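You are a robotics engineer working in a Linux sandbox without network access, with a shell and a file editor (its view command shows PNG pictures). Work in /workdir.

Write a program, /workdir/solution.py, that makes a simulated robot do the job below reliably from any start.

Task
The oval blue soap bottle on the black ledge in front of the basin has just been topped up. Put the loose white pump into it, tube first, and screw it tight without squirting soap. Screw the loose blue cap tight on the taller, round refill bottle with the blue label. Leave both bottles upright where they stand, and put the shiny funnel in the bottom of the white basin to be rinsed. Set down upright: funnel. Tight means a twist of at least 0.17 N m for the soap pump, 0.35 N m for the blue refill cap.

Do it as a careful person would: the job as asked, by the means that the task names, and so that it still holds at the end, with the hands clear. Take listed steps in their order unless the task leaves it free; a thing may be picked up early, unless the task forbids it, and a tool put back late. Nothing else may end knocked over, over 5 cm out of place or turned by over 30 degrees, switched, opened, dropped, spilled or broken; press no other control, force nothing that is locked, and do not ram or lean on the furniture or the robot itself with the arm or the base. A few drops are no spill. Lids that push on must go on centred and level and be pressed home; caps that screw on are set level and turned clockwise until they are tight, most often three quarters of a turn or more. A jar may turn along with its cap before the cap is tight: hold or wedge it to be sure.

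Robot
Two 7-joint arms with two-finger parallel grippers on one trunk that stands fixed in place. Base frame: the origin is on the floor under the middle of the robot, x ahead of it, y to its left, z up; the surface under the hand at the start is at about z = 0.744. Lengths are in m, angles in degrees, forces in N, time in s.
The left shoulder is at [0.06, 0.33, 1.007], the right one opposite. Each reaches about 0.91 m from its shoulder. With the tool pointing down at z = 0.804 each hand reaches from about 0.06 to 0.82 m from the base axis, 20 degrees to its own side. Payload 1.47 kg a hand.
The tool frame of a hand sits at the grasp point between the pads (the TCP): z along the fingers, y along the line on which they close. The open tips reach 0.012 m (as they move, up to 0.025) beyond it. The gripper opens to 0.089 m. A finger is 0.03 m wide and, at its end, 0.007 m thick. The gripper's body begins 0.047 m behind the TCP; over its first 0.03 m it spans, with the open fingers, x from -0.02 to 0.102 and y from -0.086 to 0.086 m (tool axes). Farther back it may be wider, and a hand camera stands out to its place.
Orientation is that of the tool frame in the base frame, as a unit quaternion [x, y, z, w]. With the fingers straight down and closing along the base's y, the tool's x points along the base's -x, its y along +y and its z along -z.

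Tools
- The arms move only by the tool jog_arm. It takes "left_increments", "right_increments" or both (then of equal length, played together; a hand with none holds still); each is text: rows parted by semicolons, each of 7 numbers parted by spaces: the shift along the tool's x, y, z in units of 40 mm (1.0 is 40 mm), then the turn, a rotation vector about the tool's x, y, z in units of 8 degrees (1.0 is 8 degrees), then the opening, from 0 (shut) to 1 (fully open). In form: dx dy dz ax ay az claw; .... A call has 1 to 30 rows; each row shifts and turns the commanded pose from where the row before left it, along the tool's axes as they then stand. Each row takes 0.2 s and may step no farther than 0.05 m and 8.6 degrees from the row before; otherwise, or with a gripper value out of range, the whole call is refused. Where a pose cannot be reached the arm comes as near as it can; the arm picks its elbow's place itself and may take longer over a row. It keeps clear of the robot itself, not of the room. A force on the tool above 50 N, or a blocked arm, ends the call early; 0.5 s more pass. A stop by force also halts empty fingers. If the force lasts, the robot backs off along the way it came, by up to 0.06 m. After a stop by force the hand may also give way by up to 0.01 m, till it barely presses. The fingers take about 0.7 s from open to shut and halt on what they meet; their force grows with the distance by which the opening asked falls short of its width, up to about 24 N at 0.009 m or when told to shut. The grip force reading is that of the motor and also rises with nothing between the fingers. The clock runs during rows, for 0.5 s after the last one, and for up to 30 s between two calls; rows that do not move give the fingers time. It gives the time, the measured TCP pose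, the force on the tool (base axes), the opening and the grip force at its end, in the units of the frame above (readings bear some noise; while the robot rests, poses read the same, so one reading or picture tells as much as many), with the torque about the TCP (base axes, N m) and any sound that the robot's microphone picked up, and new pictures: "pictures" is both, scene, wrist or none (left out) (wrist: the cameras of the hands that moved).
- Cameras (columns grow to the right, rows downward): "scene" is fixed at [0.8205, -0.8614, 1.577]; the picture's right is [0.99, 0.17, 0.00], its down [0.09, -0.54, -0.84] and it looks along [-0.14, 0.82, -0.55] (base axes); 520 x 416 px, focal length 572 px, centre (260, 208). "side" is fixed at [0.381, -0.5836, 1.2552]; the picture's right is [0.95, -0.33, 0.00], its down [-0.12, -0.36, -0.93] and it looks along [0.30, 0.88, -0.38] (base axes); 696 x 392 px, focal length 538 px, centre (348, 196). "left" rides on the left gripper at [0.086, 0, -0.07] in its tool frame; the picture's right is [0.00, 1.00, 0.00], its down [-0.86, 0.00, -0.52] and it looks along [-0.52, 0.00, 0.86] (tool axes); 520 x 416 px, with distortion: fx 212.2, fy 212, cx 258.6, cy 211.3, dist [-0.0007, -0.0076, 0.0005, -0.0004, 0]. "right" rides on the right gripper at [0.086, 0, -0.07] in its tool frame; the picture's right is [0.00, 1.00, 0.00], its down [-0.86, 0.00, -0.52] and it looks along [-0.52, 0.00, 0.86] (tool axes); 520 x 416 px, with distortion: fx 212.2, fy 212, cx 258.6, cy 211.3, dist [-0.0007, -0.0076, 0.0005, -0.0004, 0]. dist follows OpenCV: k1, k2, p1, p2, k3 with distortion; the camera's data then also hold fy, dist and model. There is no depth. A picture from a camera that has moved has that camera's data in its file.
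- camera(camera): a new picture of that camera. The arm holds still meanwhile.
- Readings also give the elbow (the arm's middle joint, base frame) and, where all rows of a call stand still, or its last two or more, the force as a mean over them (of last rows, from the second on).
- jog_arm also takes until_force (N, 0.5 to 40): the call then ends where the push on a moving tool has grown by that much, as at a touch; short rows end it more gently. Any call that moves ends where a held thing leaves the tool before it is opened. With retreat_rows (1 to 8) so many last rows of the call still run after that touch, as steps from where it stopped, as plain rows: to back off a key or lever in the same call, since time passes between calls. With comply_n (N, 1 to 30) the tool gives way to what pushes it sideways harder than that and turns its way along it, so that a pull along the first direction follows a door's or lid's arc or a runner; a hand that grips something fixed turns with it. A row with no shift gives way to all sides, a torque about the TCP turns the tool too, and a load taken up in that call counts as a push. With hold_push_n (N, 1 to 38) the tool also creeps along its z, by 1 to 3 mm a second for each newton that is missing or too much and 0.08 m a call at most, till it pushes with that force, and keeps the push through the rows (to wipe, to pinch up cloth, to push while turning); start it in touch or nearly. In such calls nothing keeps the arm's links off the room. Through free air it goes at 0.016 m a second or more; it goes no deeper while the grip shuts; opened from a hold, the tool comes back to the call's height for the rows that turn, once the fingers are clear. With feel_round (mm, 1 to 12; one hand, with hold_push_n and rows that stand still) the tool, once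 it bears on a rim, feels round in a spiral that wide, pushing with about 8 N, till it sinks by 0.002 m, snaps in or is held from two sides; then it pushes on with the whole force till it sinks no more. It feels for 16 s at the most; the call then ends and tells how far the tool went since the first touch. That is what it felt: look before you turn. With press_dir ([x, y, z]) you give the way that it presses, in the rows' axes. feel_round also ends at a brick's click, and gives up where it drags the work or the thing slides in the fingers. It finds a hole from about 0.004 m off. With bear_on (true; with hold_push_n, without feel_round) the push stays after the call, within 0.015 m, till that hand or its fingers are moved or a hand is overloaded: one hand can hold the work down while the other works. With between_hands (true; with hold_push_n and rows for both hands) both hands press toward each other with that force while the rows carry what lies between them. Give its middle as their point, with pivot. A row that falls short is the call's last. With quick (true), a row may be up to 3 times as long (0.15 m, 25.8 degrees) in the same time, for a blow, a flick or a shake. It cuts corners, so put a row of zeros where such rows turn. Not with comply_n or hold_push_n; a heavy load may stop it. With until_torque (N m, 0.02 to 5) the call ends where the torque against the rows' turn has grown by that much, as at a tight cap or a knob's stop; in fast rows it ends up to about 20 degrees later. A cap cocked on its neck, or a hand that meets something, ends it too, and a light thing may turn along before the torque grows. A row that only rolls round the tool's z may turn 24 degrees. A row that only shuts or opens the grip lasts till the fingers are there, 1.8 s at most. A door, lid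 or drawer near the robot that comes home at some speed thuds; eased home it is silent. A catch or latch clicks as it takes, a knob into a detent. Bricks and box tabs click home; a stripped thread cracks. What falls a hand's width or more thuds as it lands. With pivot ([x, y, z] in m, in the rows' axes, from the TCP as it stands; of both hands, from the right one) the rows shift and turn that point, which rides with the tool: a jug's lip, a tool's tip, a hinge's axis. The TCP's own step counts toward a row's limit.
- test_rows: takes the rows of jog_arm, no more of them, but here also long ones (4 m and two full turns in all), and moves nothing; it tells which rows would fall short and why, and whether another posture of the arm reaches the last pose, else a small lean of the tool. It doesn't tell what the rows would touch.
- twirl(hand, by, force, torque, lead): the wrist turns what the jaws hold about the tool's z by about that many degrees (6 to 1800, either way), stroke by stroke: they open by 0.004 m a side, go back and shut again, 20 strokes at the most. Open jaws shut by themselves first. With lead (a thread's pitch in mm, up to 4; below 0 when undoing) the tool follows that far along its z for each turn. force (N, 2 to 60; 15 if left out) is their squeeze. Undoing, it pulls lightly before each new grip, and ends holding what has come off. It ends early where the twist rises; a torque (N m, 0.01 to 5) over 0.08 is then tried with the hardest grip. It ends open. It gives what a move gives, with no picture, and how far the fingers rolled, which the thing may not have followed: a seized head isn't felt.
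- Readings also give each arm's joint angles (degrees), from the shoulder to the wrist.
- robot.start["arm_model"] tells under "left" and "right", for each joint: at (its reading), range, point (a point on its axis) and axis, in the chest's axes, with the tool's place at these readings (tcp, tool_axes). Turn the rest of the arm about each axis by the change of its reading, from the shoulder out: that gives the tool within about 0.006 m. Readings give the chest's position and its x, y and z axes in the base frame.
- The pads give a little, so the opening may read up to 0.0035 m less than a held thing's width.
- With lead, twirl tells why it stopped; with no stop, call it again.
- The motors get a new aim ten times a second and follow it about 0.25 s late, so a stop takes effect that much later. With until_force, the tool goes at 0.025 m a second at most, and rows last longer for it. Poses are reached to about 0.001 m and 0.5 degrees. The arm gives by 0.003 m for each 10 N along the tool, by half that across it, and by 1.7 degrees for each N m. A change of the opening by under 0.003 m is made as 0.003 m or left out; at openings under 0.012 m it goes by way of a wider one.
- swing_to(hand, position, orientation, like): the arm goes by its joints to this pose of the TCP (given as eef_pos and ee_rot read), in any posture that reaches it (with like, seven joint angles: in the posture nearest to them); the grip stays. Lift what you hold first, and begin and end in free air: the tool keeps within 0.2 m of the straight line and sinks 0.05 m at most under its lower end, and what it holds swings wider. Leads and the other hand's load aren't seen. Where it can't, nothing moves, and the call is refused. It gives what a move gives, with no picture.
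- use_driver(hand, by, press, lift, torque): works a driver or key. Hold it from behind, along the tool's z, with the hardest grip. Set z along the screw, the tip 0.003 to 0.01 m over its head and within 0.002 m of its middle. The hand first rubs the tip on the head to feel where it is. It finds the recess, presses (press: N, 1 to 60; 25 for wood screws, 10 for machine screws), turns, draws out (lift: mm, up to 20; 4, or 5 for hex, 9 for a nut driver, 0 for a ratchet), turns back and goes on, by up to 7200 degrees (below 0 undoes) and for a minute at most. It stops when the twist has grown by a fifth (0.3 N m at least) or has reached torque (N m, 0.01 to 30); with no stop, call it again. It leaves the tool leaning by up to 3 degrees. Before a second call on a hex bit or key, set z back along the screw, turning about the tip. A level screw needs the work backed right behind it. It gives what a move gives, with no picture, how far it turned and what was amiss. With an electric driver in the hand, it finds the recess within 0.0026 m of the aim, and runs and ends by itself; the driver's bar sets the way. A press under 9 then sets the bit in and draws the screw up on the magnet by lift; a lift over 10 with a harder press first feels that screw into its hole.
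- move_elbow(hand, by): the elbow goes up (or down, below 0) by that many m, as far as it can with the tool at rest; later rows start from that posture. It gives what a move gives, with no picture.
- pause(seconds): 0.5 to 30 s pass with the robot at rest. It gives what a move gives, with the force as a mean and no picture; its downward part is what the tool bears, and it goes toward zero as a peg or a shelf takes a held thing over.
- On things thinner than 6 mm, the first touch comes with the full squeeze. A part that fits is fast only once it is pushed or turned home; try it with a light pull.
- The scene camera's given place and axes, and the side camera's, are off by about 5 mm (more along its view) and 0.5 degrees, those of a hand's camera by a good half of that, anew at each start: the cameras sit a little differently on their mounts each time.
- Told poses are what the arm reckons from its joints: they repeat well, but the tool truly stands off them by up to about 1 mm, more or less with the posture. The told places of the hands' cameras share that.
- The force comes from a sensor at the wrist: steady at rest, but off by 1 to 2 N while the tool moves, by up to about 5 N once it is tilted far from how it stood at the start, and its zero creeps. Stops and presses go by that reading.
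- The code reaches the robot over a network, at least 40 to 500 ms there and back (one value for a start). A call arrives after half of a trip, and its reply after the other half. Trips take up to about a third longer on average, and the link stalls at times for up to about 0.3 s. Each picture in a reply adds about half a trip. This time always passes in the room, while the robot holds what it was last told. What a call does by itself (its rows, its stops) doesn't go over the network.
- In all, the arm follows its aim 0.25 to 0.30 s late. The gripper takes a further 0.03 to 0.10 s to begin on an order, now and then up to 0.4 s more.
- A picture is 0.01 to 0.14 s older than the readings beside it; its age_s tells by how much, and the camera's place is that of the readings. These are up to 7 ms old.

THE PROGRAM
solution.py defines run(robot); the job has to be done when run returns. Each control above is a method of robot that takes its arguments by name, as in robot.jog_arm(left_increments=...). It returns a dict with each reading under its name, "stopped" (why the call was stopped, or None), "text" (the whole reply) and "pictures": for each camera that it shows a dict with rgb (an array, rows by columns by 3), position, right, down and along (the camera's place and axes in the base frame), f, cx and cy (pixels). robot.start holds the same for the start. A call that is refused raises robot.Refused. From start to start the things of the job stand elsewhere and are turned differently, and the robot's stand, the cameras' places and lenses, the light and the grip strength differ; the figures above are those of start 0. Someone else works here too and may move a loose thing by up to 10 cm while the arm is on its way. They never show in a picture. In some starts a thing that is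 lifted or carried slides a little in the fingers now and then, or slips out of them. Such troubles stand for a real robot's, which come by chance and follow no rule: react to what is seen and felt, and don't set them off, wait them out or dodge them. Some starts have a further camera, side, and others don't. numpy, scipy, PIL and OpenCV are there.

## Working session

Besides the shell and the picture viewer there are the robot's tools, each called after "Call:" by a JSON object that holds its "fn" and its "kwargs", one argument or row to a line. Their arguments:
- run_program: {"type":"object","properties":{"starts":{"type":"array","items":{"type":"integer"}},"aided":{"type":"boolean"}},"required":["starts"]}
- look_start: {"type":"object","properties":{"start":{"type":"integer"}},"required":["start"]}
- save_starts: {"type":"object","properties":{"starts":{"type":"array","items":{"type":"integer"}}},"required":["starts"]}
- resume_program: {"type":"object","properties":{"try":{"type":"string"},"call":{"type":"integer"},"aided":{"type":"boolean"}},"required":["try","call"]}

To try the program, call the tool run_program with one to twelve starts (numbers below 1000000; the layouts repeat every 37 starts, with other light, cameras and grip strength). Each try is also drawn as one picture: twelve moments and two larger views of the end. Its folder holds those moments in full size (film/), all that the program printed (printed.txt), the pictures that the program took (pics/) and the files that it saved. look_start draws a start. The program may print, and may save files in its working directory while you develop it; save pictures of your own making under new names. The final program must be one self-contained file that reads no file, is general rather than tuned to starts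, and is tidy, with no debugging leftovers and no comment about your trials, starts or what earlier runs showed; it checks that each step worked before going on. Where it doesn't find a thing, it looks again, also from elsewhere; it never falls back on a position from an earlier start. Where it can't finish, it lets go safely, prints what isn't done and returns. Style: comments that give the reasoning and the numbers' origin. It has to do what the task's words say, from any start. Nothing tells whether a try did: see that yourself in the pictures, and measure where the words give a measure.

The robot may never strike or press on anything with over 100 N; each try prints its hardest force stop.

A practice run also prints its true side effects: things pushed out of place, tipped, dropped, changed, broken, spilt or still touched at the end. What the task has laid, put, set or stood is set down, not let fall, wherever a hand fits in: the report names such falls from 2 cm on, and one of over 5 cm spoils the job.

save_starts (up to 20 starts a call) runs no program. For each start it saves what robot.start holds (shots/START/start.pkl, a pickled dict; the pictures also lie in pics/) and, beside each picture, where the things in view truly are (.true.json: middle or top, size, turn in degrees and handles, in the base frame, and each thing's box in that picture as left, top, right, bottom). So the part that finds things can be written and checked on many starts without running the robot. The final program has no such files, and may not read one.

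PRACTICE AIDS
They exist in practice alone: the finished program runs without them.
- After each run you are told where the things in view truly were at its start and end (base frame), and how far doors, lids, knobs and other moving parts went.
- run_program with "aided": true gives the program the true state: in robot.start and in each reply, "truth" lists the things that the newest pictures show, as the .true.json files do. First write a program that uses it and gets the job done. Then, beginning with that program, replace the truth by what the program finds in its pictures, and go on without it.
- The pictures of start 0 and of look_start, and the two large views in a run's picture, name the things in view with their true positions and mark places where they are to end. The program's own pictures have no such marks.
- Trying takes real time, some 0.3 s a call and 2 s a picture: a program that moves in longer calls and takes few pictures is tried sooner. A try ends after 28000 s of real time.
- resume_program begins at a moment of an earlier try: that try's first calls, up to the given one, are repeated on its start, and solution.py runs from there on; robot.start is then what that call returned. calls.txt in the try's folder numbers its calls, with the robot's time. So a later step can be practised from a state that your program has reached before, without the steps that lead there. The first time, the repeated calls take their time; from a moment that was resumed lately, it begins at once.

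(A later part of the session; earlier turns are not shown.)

```bash
cd /workdir; mkdir -p dev; cat > dev/summ.py <<'E'
import json,glob,pickle,sys,os
for s in sorted(int(x) for x in os.listdir('shots')):
    d=pickle.load(open(f'shots/{s}/start.pkl','rb'))
    T={}
    for f in glob.glob(f'shots/{s}/pics/*.true.json'):
        for t in json.load(open(f))['things']: T[t['name']]=t
    print(s,list(d['pictures']),d['left_eef_pos'],d['right_eef_pos'],d['chest position'],d['chest axes'][0], d['pictures']['scene']['position'])
    for n,t in sorted(T.items()):
        print('    ',n,{k:v for k,v in t.items() if k not in('name','box','moves','shut_open','now')})
E
python3 dev/summ.py
```

```text
0 ['scene', 'right', 'left', 'side'] [0.3442, 0.1869, 1.1542] [0.5238, -0.081, 1.0616] [0.0, 0.0001, 1.007] [1.0, -0.0002, 0.0] [ 0.8205 -0.8614  1.577 ]
     basin {'top': [0.916, 0.17, 0.78], 'size': [0.24, 0.16], 'yaw': -90.0}
     blue soap bottle {'centre': [0.666, 0.157, 0.805], 'size': [0.082, 0.058, 0.122], 'yaw': -96.0, 'tilt': 0, 'foot_top_z': [0.744, 0.866]}
     funnel {'centre': [0.718, 0.34, 0.783], 'size': [0.084, 0.071, 0.078], 'yaw': -15.0, 'tilt': 0, 'foot_top_z': [0.744, 0.822]}
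     soap pump {'centre': [0.688, 0.115, 0.758], 'size': [0.029, 0.029, 0.124], 'yaw': -19.0, 'tilt': 90, 'foot_top_z': [0.74, 0.775]}
     soap pump head {'centre': [0.654, 0.039, 0.755], 'handles': [[0.66, 0.031, 0.758]], 'axis': [0.32, 0.95, 0.0]}
     soap refill bottle {'centre': [0.656, -0.031, 0.83], 'size': [0.068, 0.068, 0.172], 'yaw': 98.0, 'tilt': 0, 'foot_top_z': [0.744, 0.916]}
     spare pump head {'centre': [0.671, -0.451, 0.895], 'handles': [[0.68, -0.45, 0.901]], 'axis': [0.0, 0.0, -1.0]}
1 ['scene', 'right', 'left', 'side'] [0.3698, 0.2781, 1.093] [0.4631, -0.0132, 1.1097] [-0.0002, -0.0, 1.0069] [1.0, -0.0002, 0.0] [ 0.8494 -0.6426  1.7772]
     basin {'top': [0.816, 0.22, 0.78], 'size': [0.24, 0.16], 'yaw': -90.0}
     blue refill cap {'centre': [0.55, 0.29, 0.753], 'size': [0.033, 0.033, 0.018], 'yaw': -90.0, 'tilt': 0, 'foot_top_z': [0.744, 0.762]}
     blue soap bottle {'centre': [0.566, 0.207, 0.805], 'size': [0.082, 0.058, 0.122], 'yaw': -96.0, 'tilt': 0, 'foot_top_z': [0.744, 0.866]}
     funnel {'centre': [0.593, 0.433, 0.783], 'size': [0.084, 0.071, 0.078], 'yaw': 72.0, 'tilt': 0, 'foot_top_z': [0.744, 0.822]}
     soap pump {'centre': [0.588, 0.165, 0.758], 'size': [0.029, 0.029, 0.124], 'yaw': -19.0, 'tilt': 90, 'foot_top_z': [0.74, 0.775]}
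     soap pump head {'centre': [0.554, 0.089, 0.755], 'handles': [[0.56, 0.081, 0.758]], 'axis': [0.32, 0.95, 0.0]}
     soap refill bottle {'centre': [0.569, 0.032, 0.83], 'size': [0.068, 0.068, 0.172], 'yaw': -165.0, 'tilt': 0, 'foot_top_z': [0.744, 0.916]}
2 ['scene', 'right', 'left', 'side'] [0.409, 0.3432, 1.0695] [0.4622, -0.0232, 1.1326] [-0.0, -0.0002, 1.0071] [1.0, -0.0002, 0.0] [ 0.9068 -0.3959  1.4798]
     basin {'top': [0.866, 0.22, 0.78], 'size': [0.24, 0.16], 'yaw': -90.0}
     blue refill cap {'centre': [0.6, 0.29, 0.753], 'size': [0.033, 0.033, 0.018], 'yaw': -90.0, 'tilt': 0, 'foot_top_z': [0.744, 0.762]}
     blue soap bottle {'centre': [0.616, 0.207, 0.805], 'size': [0.082, 0.058, 0.122], 'yaw': -96.0, 'tilt': 0, 'foot_top_z': [0.744, 0.866]}
     funnel {'centre': [0.601, 0.409, 0.783], 'size': [0.084, 0.071, 0.078], 'yaw': -22.0, 'tilt': 0, 'foot_top_z': [0.744, 0.822]}
     soap pump {'centre': [0.638, 0.165, 0.758], 'size': [0.029, 0.029, 0.124], 'yaw': -19.0, 'tilt': 90, 'foot_top_z': [0.74, 0.775]}
     soap pump head {'centre': [0.604, 0.089, 0.755], 'handles': [[0.61, 0.081, 0.758]], 'axis': [0.32, 0.95, 0.0]}
     soap refill bottle {'centre': [0.635, 0.039, 0.83], 'size': [0.068, 0.068, 0.172], 'yaw': 126.0, 'tilt': 0, 'foot_top_z': [0.744, 0.916]}
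3 ['scene', 'right', 'left', 'side'] [0.4207, 0.3283, 1.0655] [0.3884, -0.0484, 1.0521] [-0.0, 0.0, 1.0072] [1.0, -0.0002, 0.0] [ 0.7201 -0.5079  1.4143]
     basin {'top': [0.816, 0.27, 0.78], 'size': [0.24, 0.16], 'yaw': -90.0}
     blue refill cap {'centre': [0.55, 0.34, 0.753], 'size': [0.033, 0.033, 0.018], 'yaw': -90.0, 'tilt': 0, 'foot_top_z': [0.744, 0.762]}
     blue soap bottle {'centre': [0.566, 0.257, 0.805], 'size': [0.082, 0.058, 0.122], 'yaw': -96.0, 'tilt': 0, 'foot_top_z': [0.744, 0.866]}
     clear spare bottle {'centre': [0.58, -0.35, 0.805], 'size': [0.082, 0.058, 0.122], 'yaw': -82.0, 'tilt': 0, 'foot_top_z': [0.744, 0.866]}
     funnel {'centre': [0.612, 0.474, 0.783], 'size': [0.084, 0.071, 0.078], 'yaw': -117.0, 'tilt': 0, 'foot_top_z': [0.744, 0.822]}
     soap pump {'centre': [0.588, 0.215, 0.758], 'size': [0.029, 0.029, 0.124], 'yaw': -19.0, 'tilt': 90, 'foot_top_z': [0.74, 0.775]}
     soap pump head {'centre': [0.554, 0.139, 0.755], 'handles': [[0.56, 0.131, 0.758]], 'axis': [0.32, 0.95, 0.0]}
     soap refill bottle {'centre': [0.59, 0.013, 0.83], 'size': [0.068, 0.068, 0.172], 'yaw': 55.0, 'tilt': 0, 'foot_top_z': [0.744, 0.916]}
     spare pump {'centre': [0.58, -0.35, 0.813], 'size': [0.029, 0.029, 0.124], 'yaw': -82.0, 'tilt': 0, 'foot_top_z': [0.751, 0.874]}
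     spare pump head {'centre': [0.571, -0.351, 0.895], 'handles': [[0.58, -0.35, 0.901]], 'axis': [0.0, 0.0, -1.0]}
4 ['scene', 'right', 'left', 'side'] [0.3613, 0.3538, 1.0978] [0.4622, -0.0144, 1.122] [-0.0001, -0.0001, 1.007] [1.0, 0.0, 0.0] [ 0.8135 -0.3118  1.6237]
     basin {'top': [0.766, 0.22, 0.78], 'size': [0.24, 0.16], 'yaw': -90.0}
     blue refill cap {'centre': [0.5, 0.29, 0.753], 'size': [0.033, 0.033, 0.018], 'yaw': -90.0, 'tilt': 0, 'foot_top_z': [0.744, 0.762]}
     blue soap bottle {'centre': [0.516, 0.207, 0.805], 'size': [0.082, 0.058, 0.122], 'yaw': -96.0, 'tilt': 0, 'foot_top_z': [0.744, 0.866]}
     funnel {'centre': [0.519, 0.434, 0.783], 'size': [0.084, 0.071, 0.078], 'yaw': 41.0, 'tilt': 0, 'foot_top_z': [0.744, 0.822]}
     soap pump {'centre': [0.538, 0.165, 0.758], 'size': [0.029, 0.029, 0.124], 'yaw': -19.0, 'tilt': 90, 'foot_top_z': [0.74, 0.775]}
     soap pump head {'centre': [0.504, 0.09, 0.755], 'handles': [[0.51, 0.081, 0.758]], 'axis': [0.32, 0.95, 0.0]}
     soap refill bottle {'centre': [0.524, -0.01, 0.83], 'size': [0.068, 0.068, 0.172], 'yaw': 169.0, 'tilt': 0, 'foot_top_z': [0.744, 0.916]}
5 ['scene', 'right', 'left', 'side'] [0.3449, 0.3084, 1.1058] [0.3879, -0.0535, 1.1361] [-0.0001, -0.0001, 1.0069] [1.0, 0.0, 0.0] [ 0.6942 -0.3252  1.6575]
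     basin {'top': [0.866, 0.22, 0.78], 'size': [0.24, 0.16], 'yaw': -90.0}
     blue refill cap {'centre': [0.6, 0.29, 0.753], 'size': [0.033, 0.033, 0.018], 'yaw': -90.0, 'tilt': 0, 'foot_top_z': [0.744, 0.762]}
     blue soap bottle {'centre': [0.616, 0.207, 0.805], 'size': [0.082, 0.058, 0.122], 'yaw': -96.0, 'tilt': 0, 'foot_top_z': [0.744, 0.866]}
     funnel {'centre': [0.678, 0.414, 0.783], 'size': [0.084, 0.071, 0.078], 'yaw': 106.0, 'tilt': 0, 'foot_top_z': [0.744, 0.822]}
     soap refill bottle {'centre': [0.622, -0.024, 0.83], 'size': [0.068, 0.068, 0.172], 'yaw': -129.0, 'tilt': 0, 'foot_top_z': [0.744, 0.916]}
6 ['scene', 'right', 'left', 'side'] [0.4121, 0.3398, 1.059] [0.3818, -0.0876, 1.0568] [-0.0001, -0.0001, 1.0069] [1.0, 0.0, 0.0] [ 1.015  -0.3049  1.6076]
     basin {'top': [0.916, 0.17, 0.78], 'size': [0.24, 0.16], 'yaw': -90.0}
     blue refill cap {'centre': [0.65, 0.24, 0.753], 'size': [0.033, 0.033, 0.018], 'yaw': -90.0, 'tilt': 0, 'foot_top_z': [0.744, 0.762]}
     blue soap bottle {'centre': [0.666, 0.157, 0.805], 'size': [0.082, 0.058, 0.122], 'yaw': -96.0, 'tilt': 0, 'foot_top_z': [0.744, 0.866]}
     funnel {'centre': [0.666, 0.401, 0.783], 'size': [0.084, 0.071, 0.078], 'yaw': -157.0, 'tilt': 0, 'foot_top_z': [0.744, 0.822]}
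     soap pump head {'centre': [0.654, 0.04, 0.755], 'handles': [[0.66, 0.031, 0.758]], 'axis': [0.32, 0.95, 0.0]}
     soap refill bottle {'centre': [0.681, -0.016, 0.83], 'size': [0.068, 0.068, 0.172], 'yaw': -98.0, 'tilt': 0, 'foot_top_z': [0.744, 0.916]}
7 ['scene', 'right', 'left', 'side'] [0.3794, 0.3385, 1.1381] [0.4625, -0.0002, 1.1013] [0.0002, 0.0, 1.007] [1.0, -0.0002, 0.0] [ 0.803  -0.4093  1.5781]
     basin {'top': [0.766, 0.22, 0.78], 'size': [0.24, 0.16], 'yaw': -90.0}
     blue refill cap {'centre': [0.5, 0.29, 0.753], 'size': [0.033, 0.033, 0.018], 'yaw': -90.0, 'tilt': 0, 'foot_top_z': [0.744, 0.762]}
     blue soap bottle {'centre': [0.516, 0.207, 0.805], 'size': [0.082, 0.058, 0.122], 'yaw': -96.0, 'tilt': 0, 'foot_top_z': [0.744, 0.866]}
     funnel {'centre': [0.507, 0.43, 0.783], 'size': [0.084, 0.071, 0.078], 'yaw': 43.0, 'tilt': 0, 'foot_top_z': [0.744, 0.822]}
     soap pump {'centre': [0.538, 0.165, 0.758], 'size': [0.029, 0.029, 0.124], 'yaw': -19.0, 'tilt': 90, 'foot_top_z': [0.74, 0.775]}
     soap pump head {'centre': [0.504, 0.089, 0.755], 'handles': [[0.51, 0.081, 0.758]], 'axis': [0.32, 0.95, 0.0]}
     soap refill bottle {'centre': [0.507, -0.034, 0.83], 'size': [0.068, 0.068, 0.172], 'yaw': -54.0, 'tilt': 0, 'foot_top_z': [0.744, 0.916]}
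8 ['scene', 'right', 'left', 'side'] [0.4895, 0.3791, 1.0648] [0.3893, -0.0404, 1.0771] [0.0, 0.0001, 1.0071] [1.0, -0.0002, 0.0] [ 0.7678 -0.2505  1.6455]
     basin {'top': [0.766, 0.22, 0.78], 'size': [0.24, 0.16], 'yaw': -90.0}
     blue refill cap {'centre': [0.5, 0.29, 0.753], 'size': [0.033, 0.033, 0.018], 'yaw': -90.0, 'tilt': 0, 'foot_top_z': [0.744, 0.762]}
     blue soap bottle {'centre': [0.516, 0.207, 0.805], 'size': [0.082, 0.058, 0.122], 'yaw': -96.0, 'tilt': 0, 'foot_top_z': [0.744, 0.866]}
     funnel {'centre': [0.55, 0.382, 0.783], 'size': [0.084, 0.071, 0.078], 'yaw': 91.0, 'tilt': 0, 'foot_top_z': [0.744, 0.822]}
     soap pump {'centre': [0.538, 0.165, 0.758], 'size': [0.029, 0.029, 0.124], 'yaw': -19.0, 'tilt': 90, 'foot_top_z': [0.74, 0.775]}
     soap pump head {'centre': [0.504, 0.089, 0.755], 'handles': [[0.51, 0.081, 0.758]], 'axis': [0.32, 0.95, 0.0]}
     soap refill bottle {'centre': [0.536, 0.019, 0.83], 'size': [0.068, 0.068, 0.172], 'yaw': -118.0, 'tilt': 0, 'foot_top_z': [0.744, 0.916]}
     spare pump {'centre': [0.53, -0.4, 0.813], 'size': [0.029, 0.029, 0.124], 'yaw': -82.0, 'tilt': 0, 'foot_top_z': [0.751, 0.874]}
     spare pump head {'centre': [0.521, -0.401, 0.895], 'handles': [[0.53, -0.4, 0.901]], 'axis': [0.0, 0.0, -1.0]}
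     tap knob {'centre': [0.869, 0.216, 1.034], 'handles': [[0.865, 0.216, 1.039]], 'axis': [-0.77, 0.0, 0.64], 'pivot': [0.883, 0.216, 1.024]}
9 ['scene', 'right', 'left', 'side'] [0.3951, 0.3583, 1.1047] [0.3916, -0.0103, 1.1483] [-0.0001, -0.0002, 1.007] [1.0, -0.0002, 0.0] [ 0.4739 -0.4623  1.5035]
     basin {'top': [0.766, 0.22, 0.78], 'size': [0.24, 0.16], 'yaw': -90.0}
     blue refill cap {'centre': [0.5, 0.29, 0.753], 'size': [0.033, 0.033, 0.018], 'yaw': -90.0, 'tilt': 0, 'foot_top_z': [0.744, 0.762]}
     blue soap bottle {'centre': [0.516, 0.207, 0.805], 'size': [0.082, 0.058, 0.122], 'yaw': -96.0, 'tilt': 0, 'foot_top_z': [0.744, 0.866]}
     funnel {'centre': [0.498, 0.404, 0.783], 'size': [0.084, 0.071, 0.078], 'yaw': 177.0, 'tilt': 0, 'foot_top_z': [0.744, 0.822]}
     soap pump {'centre': [0.538, 0.165, 0.758], 'size': [0.029, 0.029, 0.124], 'yaw': -19.0, 'tilt': 90, 'foot_top_z': [0.74, 0.775]}
     soap pump head {'centre': [0.504, 0.089, 0.755], 'handles': [[0.51, 0.081, 0.758]], 'axis': [0.32, 0.95, 0.0]}
     soap refill bottle {'centre': [0.539, 0.0, 0.83], 'size': [0.068, 0.068, 0.172], 'yaw': 14.0, 'tilt': 0, 'foot_top_z': [0.744, 0.916]}
10 ['scene', 'right', 'left', 'side'] [0.3862, 0.363, 1.0535] [0.3864, -0.0609, 1.0938] [0.0, 0.0001, 1.0069] [1.0, -0.0002, 0.0] [ 0.8098 -0.2673  1.6648]
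     basin {'top': [0.766, 0.22, 0.78], 'size': [0.24, 0.16], 'yaw': -90.0}
     blue refill cap {'centre': [0.5, 0.29, 0.753], 'size': [0.033, 0.033, 0.018], 'yaw': -90.0, 'tilt': 0, 'foot_top_z': [0.744, 0.762]}
     blue soap bottle {'centre': [0.516, 0.207, 0.805], 'size': [0.082, 0.058, 0.122], 'yaw': -96.0, 'tilt': 0, 'foot_top_z': [0.744, 0.866]}
     funnel {'centre': [0.535, 0.429, 0.783], 'size': [0.084, 0.071, 0.078], 'yaw': 111.0, 'tilt': 0, 'foot_top_z': [0.744, 0.822]}
     soap pump {'centre': [0.538, 0.165, 0.758], 'size': [0.029, 0.029, 0.124], 'yaw': -19.0, 'tilt': 90, 'foot_top_z': [0.74, 0.775]}
     soap pump head {'centre': [0.504, 0.089, 0.755], 'handles': [[0.51, 0.081, 0.758]], 'axis': [0.32, 0.95, 0.0]}
     soap refill bottle {'centre': [0.532, -0.031, 0.83], 'size': [0.068, 0.068, 0.172], 'yaw': -68.0, 'tilt': 0, 'foot_top_z': [0.744, 0.916]}
     spare pump {'centre': [0.53, -0.4, 0.813], 'size': [0.029, 0.029, 0.124], 'yaw': -82.0, 'tilt': 0, 'foot_top_z': [0.751, 0.874]}
     spare pump head {'centre': [0.521, -0.401, 0.895], 'handles': [[0.53, -0.4, 0.901]], 'axis': [0.0, 0.0, -1.0]}
11 ['scene', 'right', 'left', 'side'] [0.376, 0.2699, 1.1346] [0.3888, -0.0461, 1.0589] [0.0, -0.0, 1.0069] [1.0, -0.0002, 0.0] [ 0.8328 -0.5142  1.9376]
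     basin {'top': [0.766, 0.22, 0.78], 'size': [0.24, 0.16], 'yaw': -90.0}
     blue refill cap {'centre': [0.5, 0.29, 0.753], 'size': [0.033, 0.033, 0.018], 'yaw': -90.0, 'tilt': 0, 'foot_top_z': [0.744, 0.762]}
     blue soap bottle {'centre': [0.516, 0.207, 0.805], 'size': [0.082, 0.058, 0.122], 'yaw': -96.0, 'tilt': 0, 'foot_top_z': [0.744, 0.866]}
     funnel {'centre': [0.508, 0.425, 0.783], 'size': [0.084, 0.071, 0.078], 'yaw': -131.0, 'tilt': 0, 'foot_top_z': [0.744, 0.822]}
     soap pump {'centre': [0.538, 0.165, 0.758], 'size': [0.029, 0.029, 0.124], 'yaw': -19.0, 'tilt': 90, 'foot_top_z': [0.74, 0.775]}
     soap pump head {'centre': [0.504, 0.089, 0.755], 'handles': [[0.51, 0.081, 0.758]], 'axis': [0.32, 0.95, 0.0]}
     soap refill bottle {'centre': [0.51, -0.02, 0.83], 'size': [0.068, 0.068, 0.172], 'yaw': -180.0, 'tilt': 0, 'foot_top_z': [0.744, 0.916]}
     spare pump {'centre': [0.53, -0.4, 0.813], 'size': [0.029, 0.029, 0.124], 'yaw': -82.0, 'tilt': 0, 'foot_top_z': [0.751, 0.874]}
     spare pump head {'centre': [0.521, -0.401, 0.895], 'handles': [[0.53, -0.4, 0.901]], 'axis': [0.0, 0.0, -1.0]}
12 ['scene', 'right', 'left', 'side'] [0.3332, 0.2059, 1.1199] [0.4875, -0.095, 1.0883] [-0.0001, -0.0001, 1.0071] [1.0, -0.0002, 0.0] [ 0.7004 -0.4165  1.5898]
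     basin {'top': [0.916, 0.17, 0.78], 'size': [0.24, 0.16], 'yaw': -90.0}
     blue soap bottle {'centre': [0.666, 0.157, 0.805], 'size': [0.082, 0.058, 0.122], 'yaw': -96.0, 'tilt': 0, 'foot_top_z': [0.744, 0.866]}
     funnel {'centre': [0.681, 0.398, 0.783], 'size': [0.084, 0.071, 0.078], 'yaw': -36.0, 'tilt': 0, 'foot_top_z': [0.744, 0.822]}
     soap pump {'centre': [0.688, 0.115, 0.758], 'size': [0.029, 0.029, 0.124], 'yaw': -19.0, 'tilt': 90, 'foot_top_z': [0.74, 0.775]}
     soap pump head {'centre': [0.654, 0.039, 0.755], 'handles': [[0.66, 0.031, 0.758]], 'axis': [0.32, 0.95, 0.0]}
     soap refill bottle {'centre': [0.675, -0.077, 0.83], 'size': [0.068, 0.068, 0.172], 'yaw': 61.0, 'tilt': 0, 'foot_top_z': [0.744, 0.916]}
     spare pump head {'centre': [0.671, -0.451, 0.895], 'handles': [[0.68, -0.45, 0.901]], 'axis': [0.0, 0.0, -1.0]}
13 ['scene', 'right', 'left', 'side'] [0.4086, 0.2166, 1.0933] [0.3751, -0.1147, 1.1356] [-0.0002, -0.0, 1.0069] [1.0, -0.0002, 0.0] [ 0.7543 -0.4566  1.6151]
     basin {'top': [0.916, 0.17, 0.78], 'size': [0.24, 0.16], 'yaw': -90.0}
     blue refill cap {'centre': [0.65, 0.24, 0.753], 'size': [0.033, 0.033, 0.018], 'yaw': -90.0, 'tilt': 0, 'foot_top_z': [0.744, 0.762]}
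     blue soap bottle {'centre': [0.666, 0.157, 0.805], 'size': [0.082, 0.058, 0.122], 'yaw': -96.0, 'tilt': 0, 'foot_top_z': [0.744, 0.866]}
     funnel {'centre': [0.672, 0.362, 0.783], 'size': [0.084, 0.071, 0.078], 'yaw': -73.0, 'tilt': 0, 'foot_top_z': [0.744, 0.822]}
     soap refill bottle {'centre': [0.682, -0.067, 0.83], 'size': [0.068, 0.068, 0.172], 'yaw': -173.0, 'tilt': 0, 'foot_top_z': [0.744, 0.916]}
14 ['scene', 'right', 'left', 'side'] [0.4551, 0.3881, 1.053] [0.4626, 0.0181, 1.0871] [0.0001, -0.0002, 1.0071] [1.0, -0.0002, 0.0] [ 0.5973 -0.7438  1.6846]
     basin {'top': [0.766, 0.27, 0.78], 'size': [0.24, 0.16], 'yaw': -90.0}
     blue refill cap {'centre': [0.5, 0.34, 0.753], 'size': [0.033, 0.033, 0.018], 'yaw': -90.0, 'tilt': 0, 'foot_top_z': [0.744, 0.762]}
     blue soap bottle {'centre': [0.516, 0.257, 0.805], 'size': [0.082, 0.058, 0.122], 'yaw': -96.0, 'tilt': 0, 'foot_top_z': [0.744, 0.866]}
     funnel {'centre': [0.504, 0.449, 0.783], 'size': [0.084, 0.071, 0.078], 'yaw': -36.0, 'tilt': 0, 'foot_top_z': [0.744, 0.822]}
     soap pump {'centre': [0.538, 0.215, 0.758], 'size': [0.029, 0.029, 0.124], 'yaw': -19.0, 'tilt': 90, 'foot_top_z': [0.74, 0.775]}
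     soap pump head {'centre': [0.504, 0.139, 0.755], 'handles': [[0.51, 0.131, 0.758]], 'axis': [0.32, 0.95, 0.0]}
     soap refill bottle {'centre': [0.546, 0.03, 0.83], 'size': [0.068, 0.068, 0.172], 'yaw': 161.0, 'tilt': 0, 'foot_top_z': [0.744, 0.916]}
     spare pump {'centre': [0.53, -0.35, 0.813], 'size': [0.029, 0.029, 0.124], 'yaw': -82.0, 'tilt': 0, 'foot_top_z': [0.751, 0.874]}
     spare pump head {'centre': [0.521, -0.351, 0.895], 'handles': [[0.53, -0.35, 0.901]], 'axis': [0.0, 0.0, -1.0]}
     tap knob {'centre': [0.869, 0.266, 1.034], 'handles': [[0.865, 0.266, 1.039]], 'axis': [-0.77, 0.0, 0.64], 'pivot': [0.883, 0.266, 1.024]}
15 ['scene', 'right', 'left', 'side'] [0.4042, 0.3485, 1.0477] [0.3873, -0.0617, 1.0723] [-0.0, 0.0001, 1.007] [1.0, -0.0002, 0.0] [ 0.7838 -0.4865  1.4137]
     basin {'top': [0.816, 0.22, 0.78], 'size': [0.24, 0.16], 'yaw': -90.0}
     blue refill cap {'centre': [0.55, 0.29, 0.753], 'size': [0.033, 0.033, 0.018], 'yaw': -90.0, 'tilt': 0, 'foot_top_z': [0.744, 0.762]}
     blue soap bottle {'centre': [0.566, 0.207, 0.805], 'size': [0.082, 0.058, 0.122], 'yaw': -96.0, 'tilt': 0, 'foot_top_z': [0.744, 0.866]}
     funnel {'centre': [0.619, 0.44, 0.783], 'size': [0.084, 0.071, 0.078], 'yaw': -136.0, 'tilt': 0, 'foot_top_z': [0.744, 0.822]}
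     soap pump {'centre': [0.588, 0.165, 0.758], 'size': [0.029, 0.029, 0.124], 'yaw': -19.0, 'tilt': 90, 'foot_top_z': [0.74, 0.775]}
     soap pump head {'centre': [0.554, 0.089, 0.755], 'handles': [[0.56, 0.081, 0.758]], 'axis': [0.32, 0.95, 0.0]}
     soap refill bottle {'centre': [0.595, 0.01, 0.83], 'size': [0.068, 0.068, 0.172], 'yaw': -146.0, 'tilt': 0, 'foot_top_z': [0.744, 0.916]}
     spare pump {'centre': [0.58, -0.4, 0.813], 'size': [0.029, 0.029, 0.124], 'yaw': -82.0, 'tilt': 0, 'foot_top_z': [0.751, 0.874]}
     spare pump head {'centre': [0.571, -0.401, 0.895], 'handles': [[0.58, -0.4, 0.901]], 'axis': [0.0, 0.0, -1.0]}
16 ['scene', 'right', 'left', 'side'] [0.3871, 0.368, 1.0645] [0.463, 0.0021, 1.0992] [-0.0, 0.0002, 1.0071] [1.0, -0.0002, 0.0] [ 0.8171 -0.566   1.9072]
     basin {'top': [0.766, 0.22, 0.78], 'size': [0.24, 0.16], 'yaw': -90.0}
     blue refill cap {'centre': [0.5, 0.29, 0.753], 'size': [0.033, 0.033, 0.018], 'yaw': -90.0, 'tilt': 0, 'foot_top_z': [0.744, 0.762]}
     blue soap bottle {'centre': [0.516, 0.207, 0.805], 'size': [0.082, 0.058, 0.122], 'yaw': -96.0, 'tilt': 0, 'foot_top_z': [0.744, 0.866]}
     funnel {'centre': [0.591, 0.458, 0.783], 'size': [0.084, 0.071, 0.078], 'yaw': -33.0, 'tilt': 0, 'foot_top_z': [0.744, 0.822]}
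     soap pump {'centre': [0.538, 0.165, 0.758], 'size': [0.029, 0.029, 0.124], 'yaw': -19.0, 'tilt': 90, 'foot_top_z': [0.74, 0.775]}
     soap pump head {'centre': [0.504, 0.089, 0.755], 'handles': [[0.51, 0.081, 0.758]], 'axis': [0.32, 0.95, 0.0]}
     soap refill bottle {'centre': [0.522, -0.037, 0.83], 'size': [0.068, 0.068, 0.172], 'yaw': -40.0, 'tilt': 0, 'foot_top_z': [0.744, 0.916]}
17 ['scene', 'right', 'left', 'side'] [0.3574, 0.2932, 1.0901] [0.3918, -0.0021, 1.1244] [-0.0, 0.0001, 1.0069] [1.0, -0.0002, 0.0] [ 0.3365 -0.56    1.3798]
     basin {'top': [0.766, 0.22, 0.78], 'size': [0.24, 0.16], 'yaw': -90.0}
     blue refill cap {'centre': [0.5, 0.29, 0.753], 'size': [0.033, 0.033, 0.018], 'yaw': -90.0, 'tilt': 0, 'foot_top_z': [0.744, 0.762]}
     blue soap bottle {'centre': [0.516, 0.207, 0.805], 'size': [0.082, 0.058, 0.122], 'yaw': -96.0, 'tilt': 0, 'foot_top_z': [0.744, 0.866]}
     funnel {'centre': [0.548, 0.378, 0.783], 'size': [0.084, 0.071, 0.078], 'yaw': 158.0, 'tilt': 0, 'foot_top_z': [0.744, 0.822]}
     soap pump {'centre': [0.538, 0.165, 0.758], 'size': [0.029, 0.029, 0.124], 'yaw': -19.0, 'tilt': 90, 'foot_top_z': [0.74, 0.775]}
     soap pump head {'centre': [0.504, 0.089, 0.755], 'handles': [[0.51, 0.081, 0.758]], 'axis': [0.32, 0.95, 0.0]}
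     soap refill bottle {'centre': [0.519, -0.032, 0.83], 'size': [0.068, 0.068, 0.172], 'yaw': -3.0, 'tilt': 0, 'foot_top_z': [0.744, 0.916]}
18 ['scene', 'right', 'left', 'side'] [0.4366, 0.3947, 1.1535] [0.4603, -0.0542, 1.1151] [0.0, -0.0002, 1.0069] [1.0, -0.0002, 0.0] [ 0.7502 -0.5385  1.4062]
     basin {'top': [0.766, 0.22, 0.78], 'size': [0.24, 0.16], 'yaw': -90.0}
     blue refill cap {'centre': [0.5, 0.29, 0.753], 'size': [0.033, 0.033, 0.018], 'yaw': -90.0, 'tilt': 0, 'foot_top_z': [0.744, 0.762]}
     blue soap bottle {'centre': [0.516, 0.207, 0.805], 'size': [0.082, 0.058, 0.122], 'yaw': -96.0, 'tilt': 0, 'foot_top_z': [0.744, 0.866]}
     funnel {'centre': [0.499, 0.448, 0.783], 'size': [0.084, 0.071, 0.078], 'yaw': 45.0, 'tilt': 0, 'foot_top_z': [0.744, 0.822]}
     soap pump {'centre': [0.538, 0.165, 0.758], 'size': [0.029, 0.029, 0.124], 'yaw': -19.0, 'tilt': 90, 'foot_top_z': [0.74, 0.775]}
     soap pump head {'centre': [0.504, 0.089, 0.755], 'handles': [[0.51, 0.081, 0.758]], 'axis': [0.32, 0.95, 0.0]}
     soap refill bottle {'centre': [0.512, -0.014, 0.83], 'size': [0.068, 0.068, 0.172], 'yaw': 72.0, 'tilt': 0, 'foot_top_z': [0.744, 0.916]}
     spare pump {'centre': [0.53, -0.4, 0.813], 'size': [0.029, 0.029, 0.124], 'yaw': -82.0, 'tilt': 0, 'foot_top_z': [0.751, 0.874]}
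     spare pump head {'centre': [0.521, -0.401, 0.895], 'handles': [[0.53, -0.4, 0.901]], 'axis': [0.0, 0.0, -1.0]}
19 ['scene', 'right', 'left', 'side'] [0.3836, 0.3843, 1.0944] [0.3898, 0.0398, 1.097] [-0.0, 0.0001, 1.0069] [1.0, -0.0002, 0.0] [ 0.6998 -0.7299  1.6556]
     basin {'top': [0.766, 0.27, 0.78], 'size': [0.24, 0.16], 'yaw': -90.0}
     blue refill cap {'centre': [0.5, 0.34, 0.753], 'size': [0.033, 0.033, 0.018], 'yaw': -90.0, 'tilt': 0, 'foot_top_z': [0.744, 0.762]}
     blue soap bottle {'centre': [0.516, 0.257, 0.805], 'size': [0.082, 0.058, 0.122], 'yaw': -96.0, 'tilt': 0, 'foot_top_z': [0.744, 0.866]}
     funnel {'centre': [0.503, 0.431, 0.783], 'size': [0.084, 0.071, 0.078], 'yaw': 9.0, 'tilt': 0, 'foot_top_z': [0.744, 0.822]}
     soap pump {'centre': [0.538, 0.215, 0.758], 'size': [0.029, 0.029, 0.124], 'yaw': -19.0, 'tilt': 90, 'foot_top_z': [0.74, 0.775]}
     soap pump head {'centre': [0.504, 0.139, 0.755], 'handles': [[0.51, 0.131, 0.758]], 'axis': [0.32, 0.95, 0.0]}
     soap refill bottle {'centre': [0.523, 0.084, 0.83], 'size': [0.068, 0.068, 0.172], 'yaw': 32.0, 'tilt': 0, 'foot_top_z': [0.744, 0.916]}
```

```bash
cd /workdir; cat > dev/mont.py <<'E'
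import sys,cv2,numpy as np
# usage: mont.py out cols scale gamma files...
out,cols,sc,g=sys.argv[1],int(sys.argv[2]),float(sys.argv[3]),float(sys.argv[4])
ims=[]
for f in sys.argv[5:]:
    crop=None
    if ':' in f:
        f,c=f.split(':'); crop=[int(x) for x in c.split(',')]
    im=cv2.imread(f)
    if crop: im=im[crop[1]:crop[3],crop[0]:crop[2]]
    im=(255*(im/255.)**g).astype(np.uint8)
    im=cv2.resize(im,None,fx=sc,fy=sc,interpolation=cv2.INTER_CUBIC if sc>1 else cv2.INTER_AREA)
    cv2.putText(im,f[-28:],(3,12),0,0.4,(0,255,255),1)
    ims.append(im)
H=max(i.shape[0] for i in ims);W=max(i.shape[1] for i in ims)
rows=(len(ims)+cols-1)//cols
M=np.zeros((rows*H,cols*W,3),np.uint8)
for k,i in enumerate(ims): M[k//cols*H:k//cols*H+i.shape[0],k%cols*W:k%cols*W+i.shape[1]]=i
cv2.imwrite(out,M)
E
python3 dev/mont.py /tmp/a.png 2 1.5 0.7 shots/4/pics/000_{scene,side,left,right}.png;python3 dev/mont.py /tmp/b.png 2 1.5 0.7 shots/8/pics/000_{scene,side,left,right}.png
```

```text
(no output)
```

View /tmp/a.png

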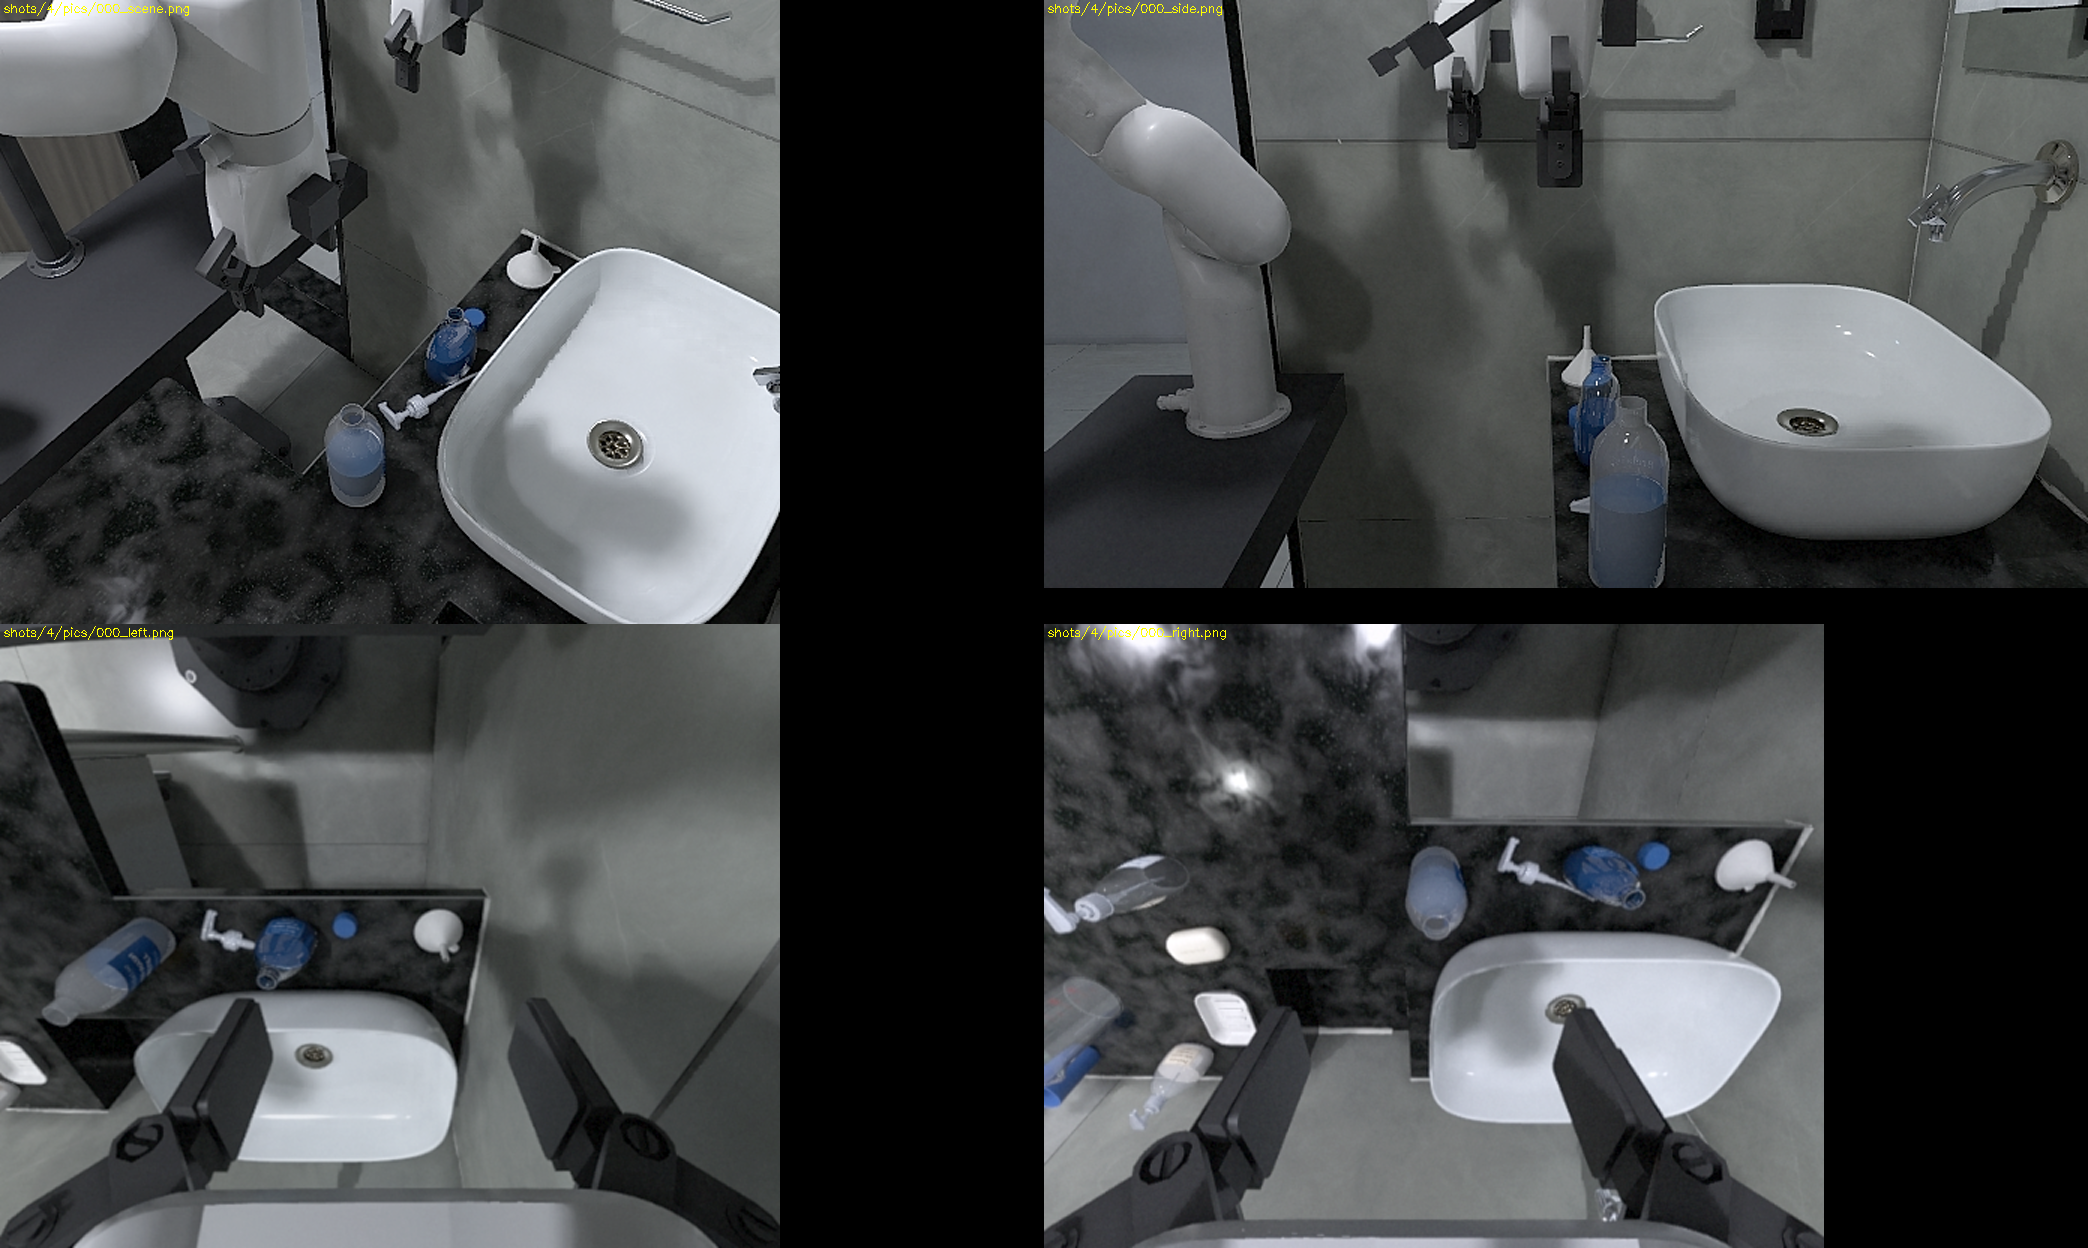

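View /tmp/b.png

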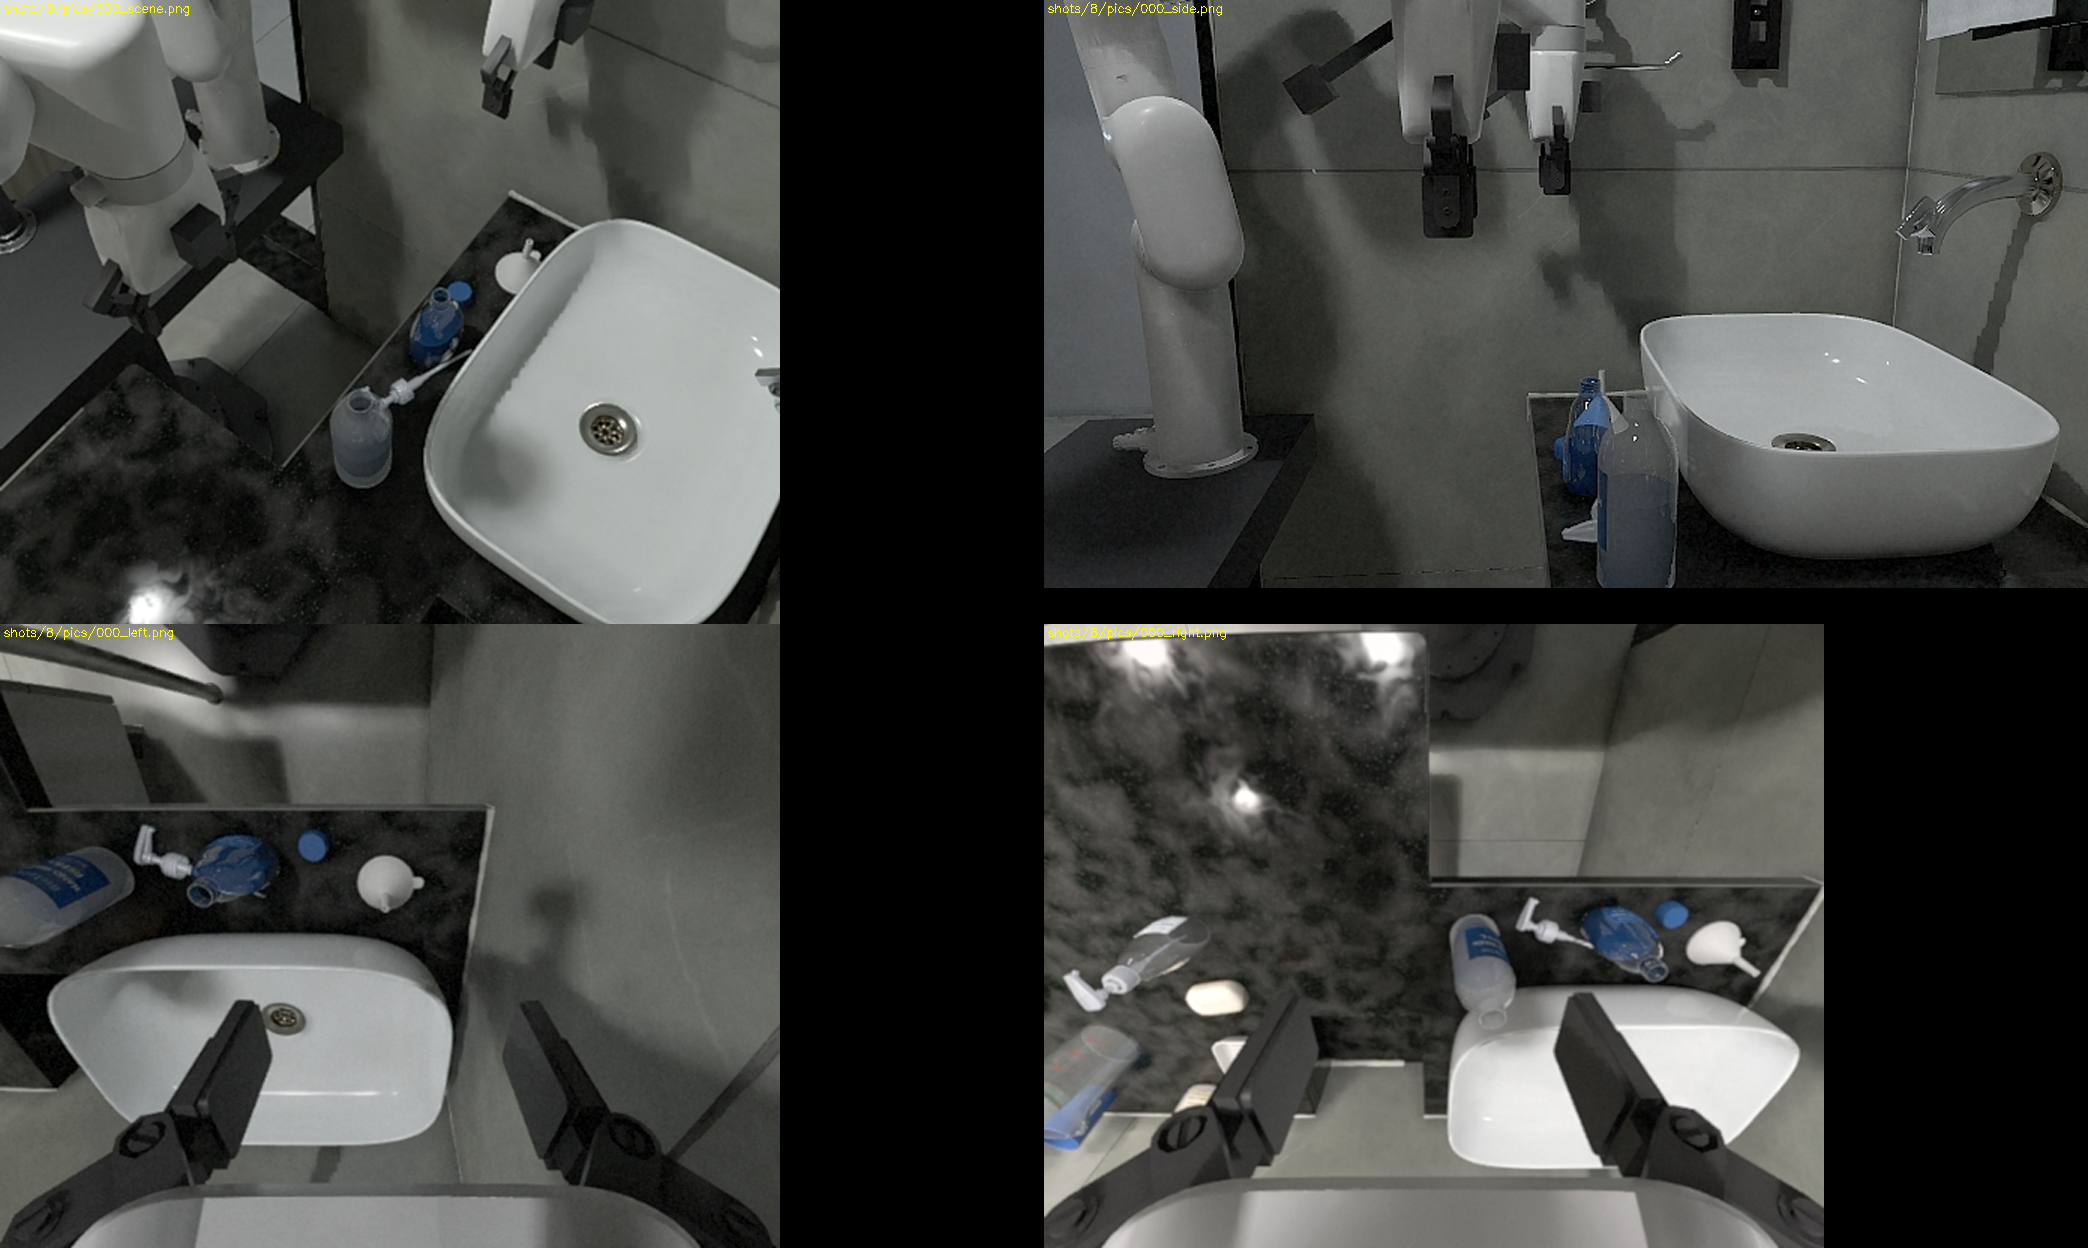

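```bash
cd /workdir; cat > dev/lib0.py <<'E'
import numpy as np, pickle, json, math
from scipy.spatial.transform import Rotation as Rot
def unit(v):
    v=np.asarray(v,float); return v/np.linalg.norm(v)
def frame(z,x):
    z=unit(z); x=np.asarray(x,float); x=unit(x-z*(x@z)); return np.column_stack([x,np.cross(z,x),z])
def down(yaw=0,lean=0):
    # yaw 0: camera toward robot; lean>0: fingers point away from the camera side
    R=Rot.from_euler('z',yaw,degrees=True).as_matrix()@np.diag([-1.,1,-1])
    return R@Rot.from_euler('y',-lean,degrees=True).as_matrix()
class Bot:
    def __init__(s,robot):
        s.r=robot; s.last=robot.start; s.claw={'left':1.,'right':1.}; s.log=[]
        s.truth=robot.start.get('truth')
    def pose(s,h):
        return np.array(s.last[h+'_eef_pos']),Rot.from_quat(s.last[h+'_ee_rot']).as_matrix()
    def took(s,r):
        if h_in(r): s.last=r
        return r
    def move(s,h,p,R=None,claw=None,step=0.03,rstep=8,hold=0,**kw):
        p0,R0=s.pose(h); R=R0 if R is None else R; p=np.asarray(p,float)
        if claw is not None: s.claw[h]=claw
        rv=Rot.from_matrix(R0.T@R).as_rotvec()
        n=int(max(1,math.ceil(np.linalg.norm(p-p0)/step),math.ceil(np.degrees(np.linalg.norm(rv))/rstep)))
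        rows=[]
        for i in range(n):
            Ri=R0@Rot.from_rotvec(rv*i/n).as_matrix()
            rows.append(list(Ri.T@(p-p0)/n/0.04)+list(np.degrees(rv/n)/8)+[s.claw[h]])
        rows+= [[0]*6+[s.claw[h]]]*hold
        for k in range(0,len(rows),30):
            r=s.took(s.r.jog_arm(**{h+'_increments':';'.join(' '.join('%.5f'%v for v in row) for row in rows[k:k+30])},**kw))
            if r['stopped']: print('STOPPED',r['stopped']); break
        p1,R1=s.pose(h)
        print(h,'t',r['t'],'to',p.round(4),'err',((p1-p)*1000).round(1),'%.2f'%np.degrees(Rot.from_matrix(R1.T@R).magnitude()),r[h+'_joint angles'],r[h+'_elbow'],r[h+'_contact_force'],r[h+'_gripper_width'])
        return r
    def snap(s,cam,tag=''):
        r=s.r.camera(camera=cam); s.took(r)
        s.log.append(dict(tag=tag,cam=cam,pic=r['pictures'][cam],read={k:v for k,v in s.last.items() if k!='pictures'},truth=r.get('truth')))
        return r
    def save(s,name): pickle.dump(s.log,open(name,'wb'))
def h_in(r): return 'left_eef_pos' in r
E
cat dev/lib0.py > solution.py; cat >> solution.py <<'E'
def run(robot):
    b=Bot(robot)
    print(robot.start['truth'])
    B=np.array([0.766,0.22,0])
    r=b.move('left',[0.40,0.30,1.0],down()); print(r['text'])
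    r=b.snap('left'); print(r.keys(), r['text'])
    b.move('right',[0.40,-0.25,1.10],down())
    b.move('left',[0.50,0.29,0.90],down()); b.snap('left','cap')
    b.move('left',[0.50,0.29,0.96],down())
    b.move('left',[0.52,0.207,0.92],down()); b.snap('left','soap top')
    b.move('left',[0.52,0.12,0.92],down()); b.snap('left','pump')
    b.move('left',[0.52,0.11,0.86],down(0,-20),claw=0.3); b.snap('left','pump')
    b.move('left',[0.52,0.11,0.98],down(),claw=1)
    b.move('left',[0.52,-0.01,0.97],down()); b.snap('left','refill top')
    b.move('left',[0.52,0.38,0.97],down()); 
    b.move('left',[0.52,0.40,0.88],down()); b.snap('left','funnel')
    b.move('left',[0.52,0.30,1.0],down()); 
    b.move('left',[0.72,0.25,0.97],down()); b.snap('left','basin')
    b.move('left',[0.45,0.25,1.0],down()); b.snap('scene');b.snap('side')
    b.save('log.pkl')
E
```

```text
(no output)
```

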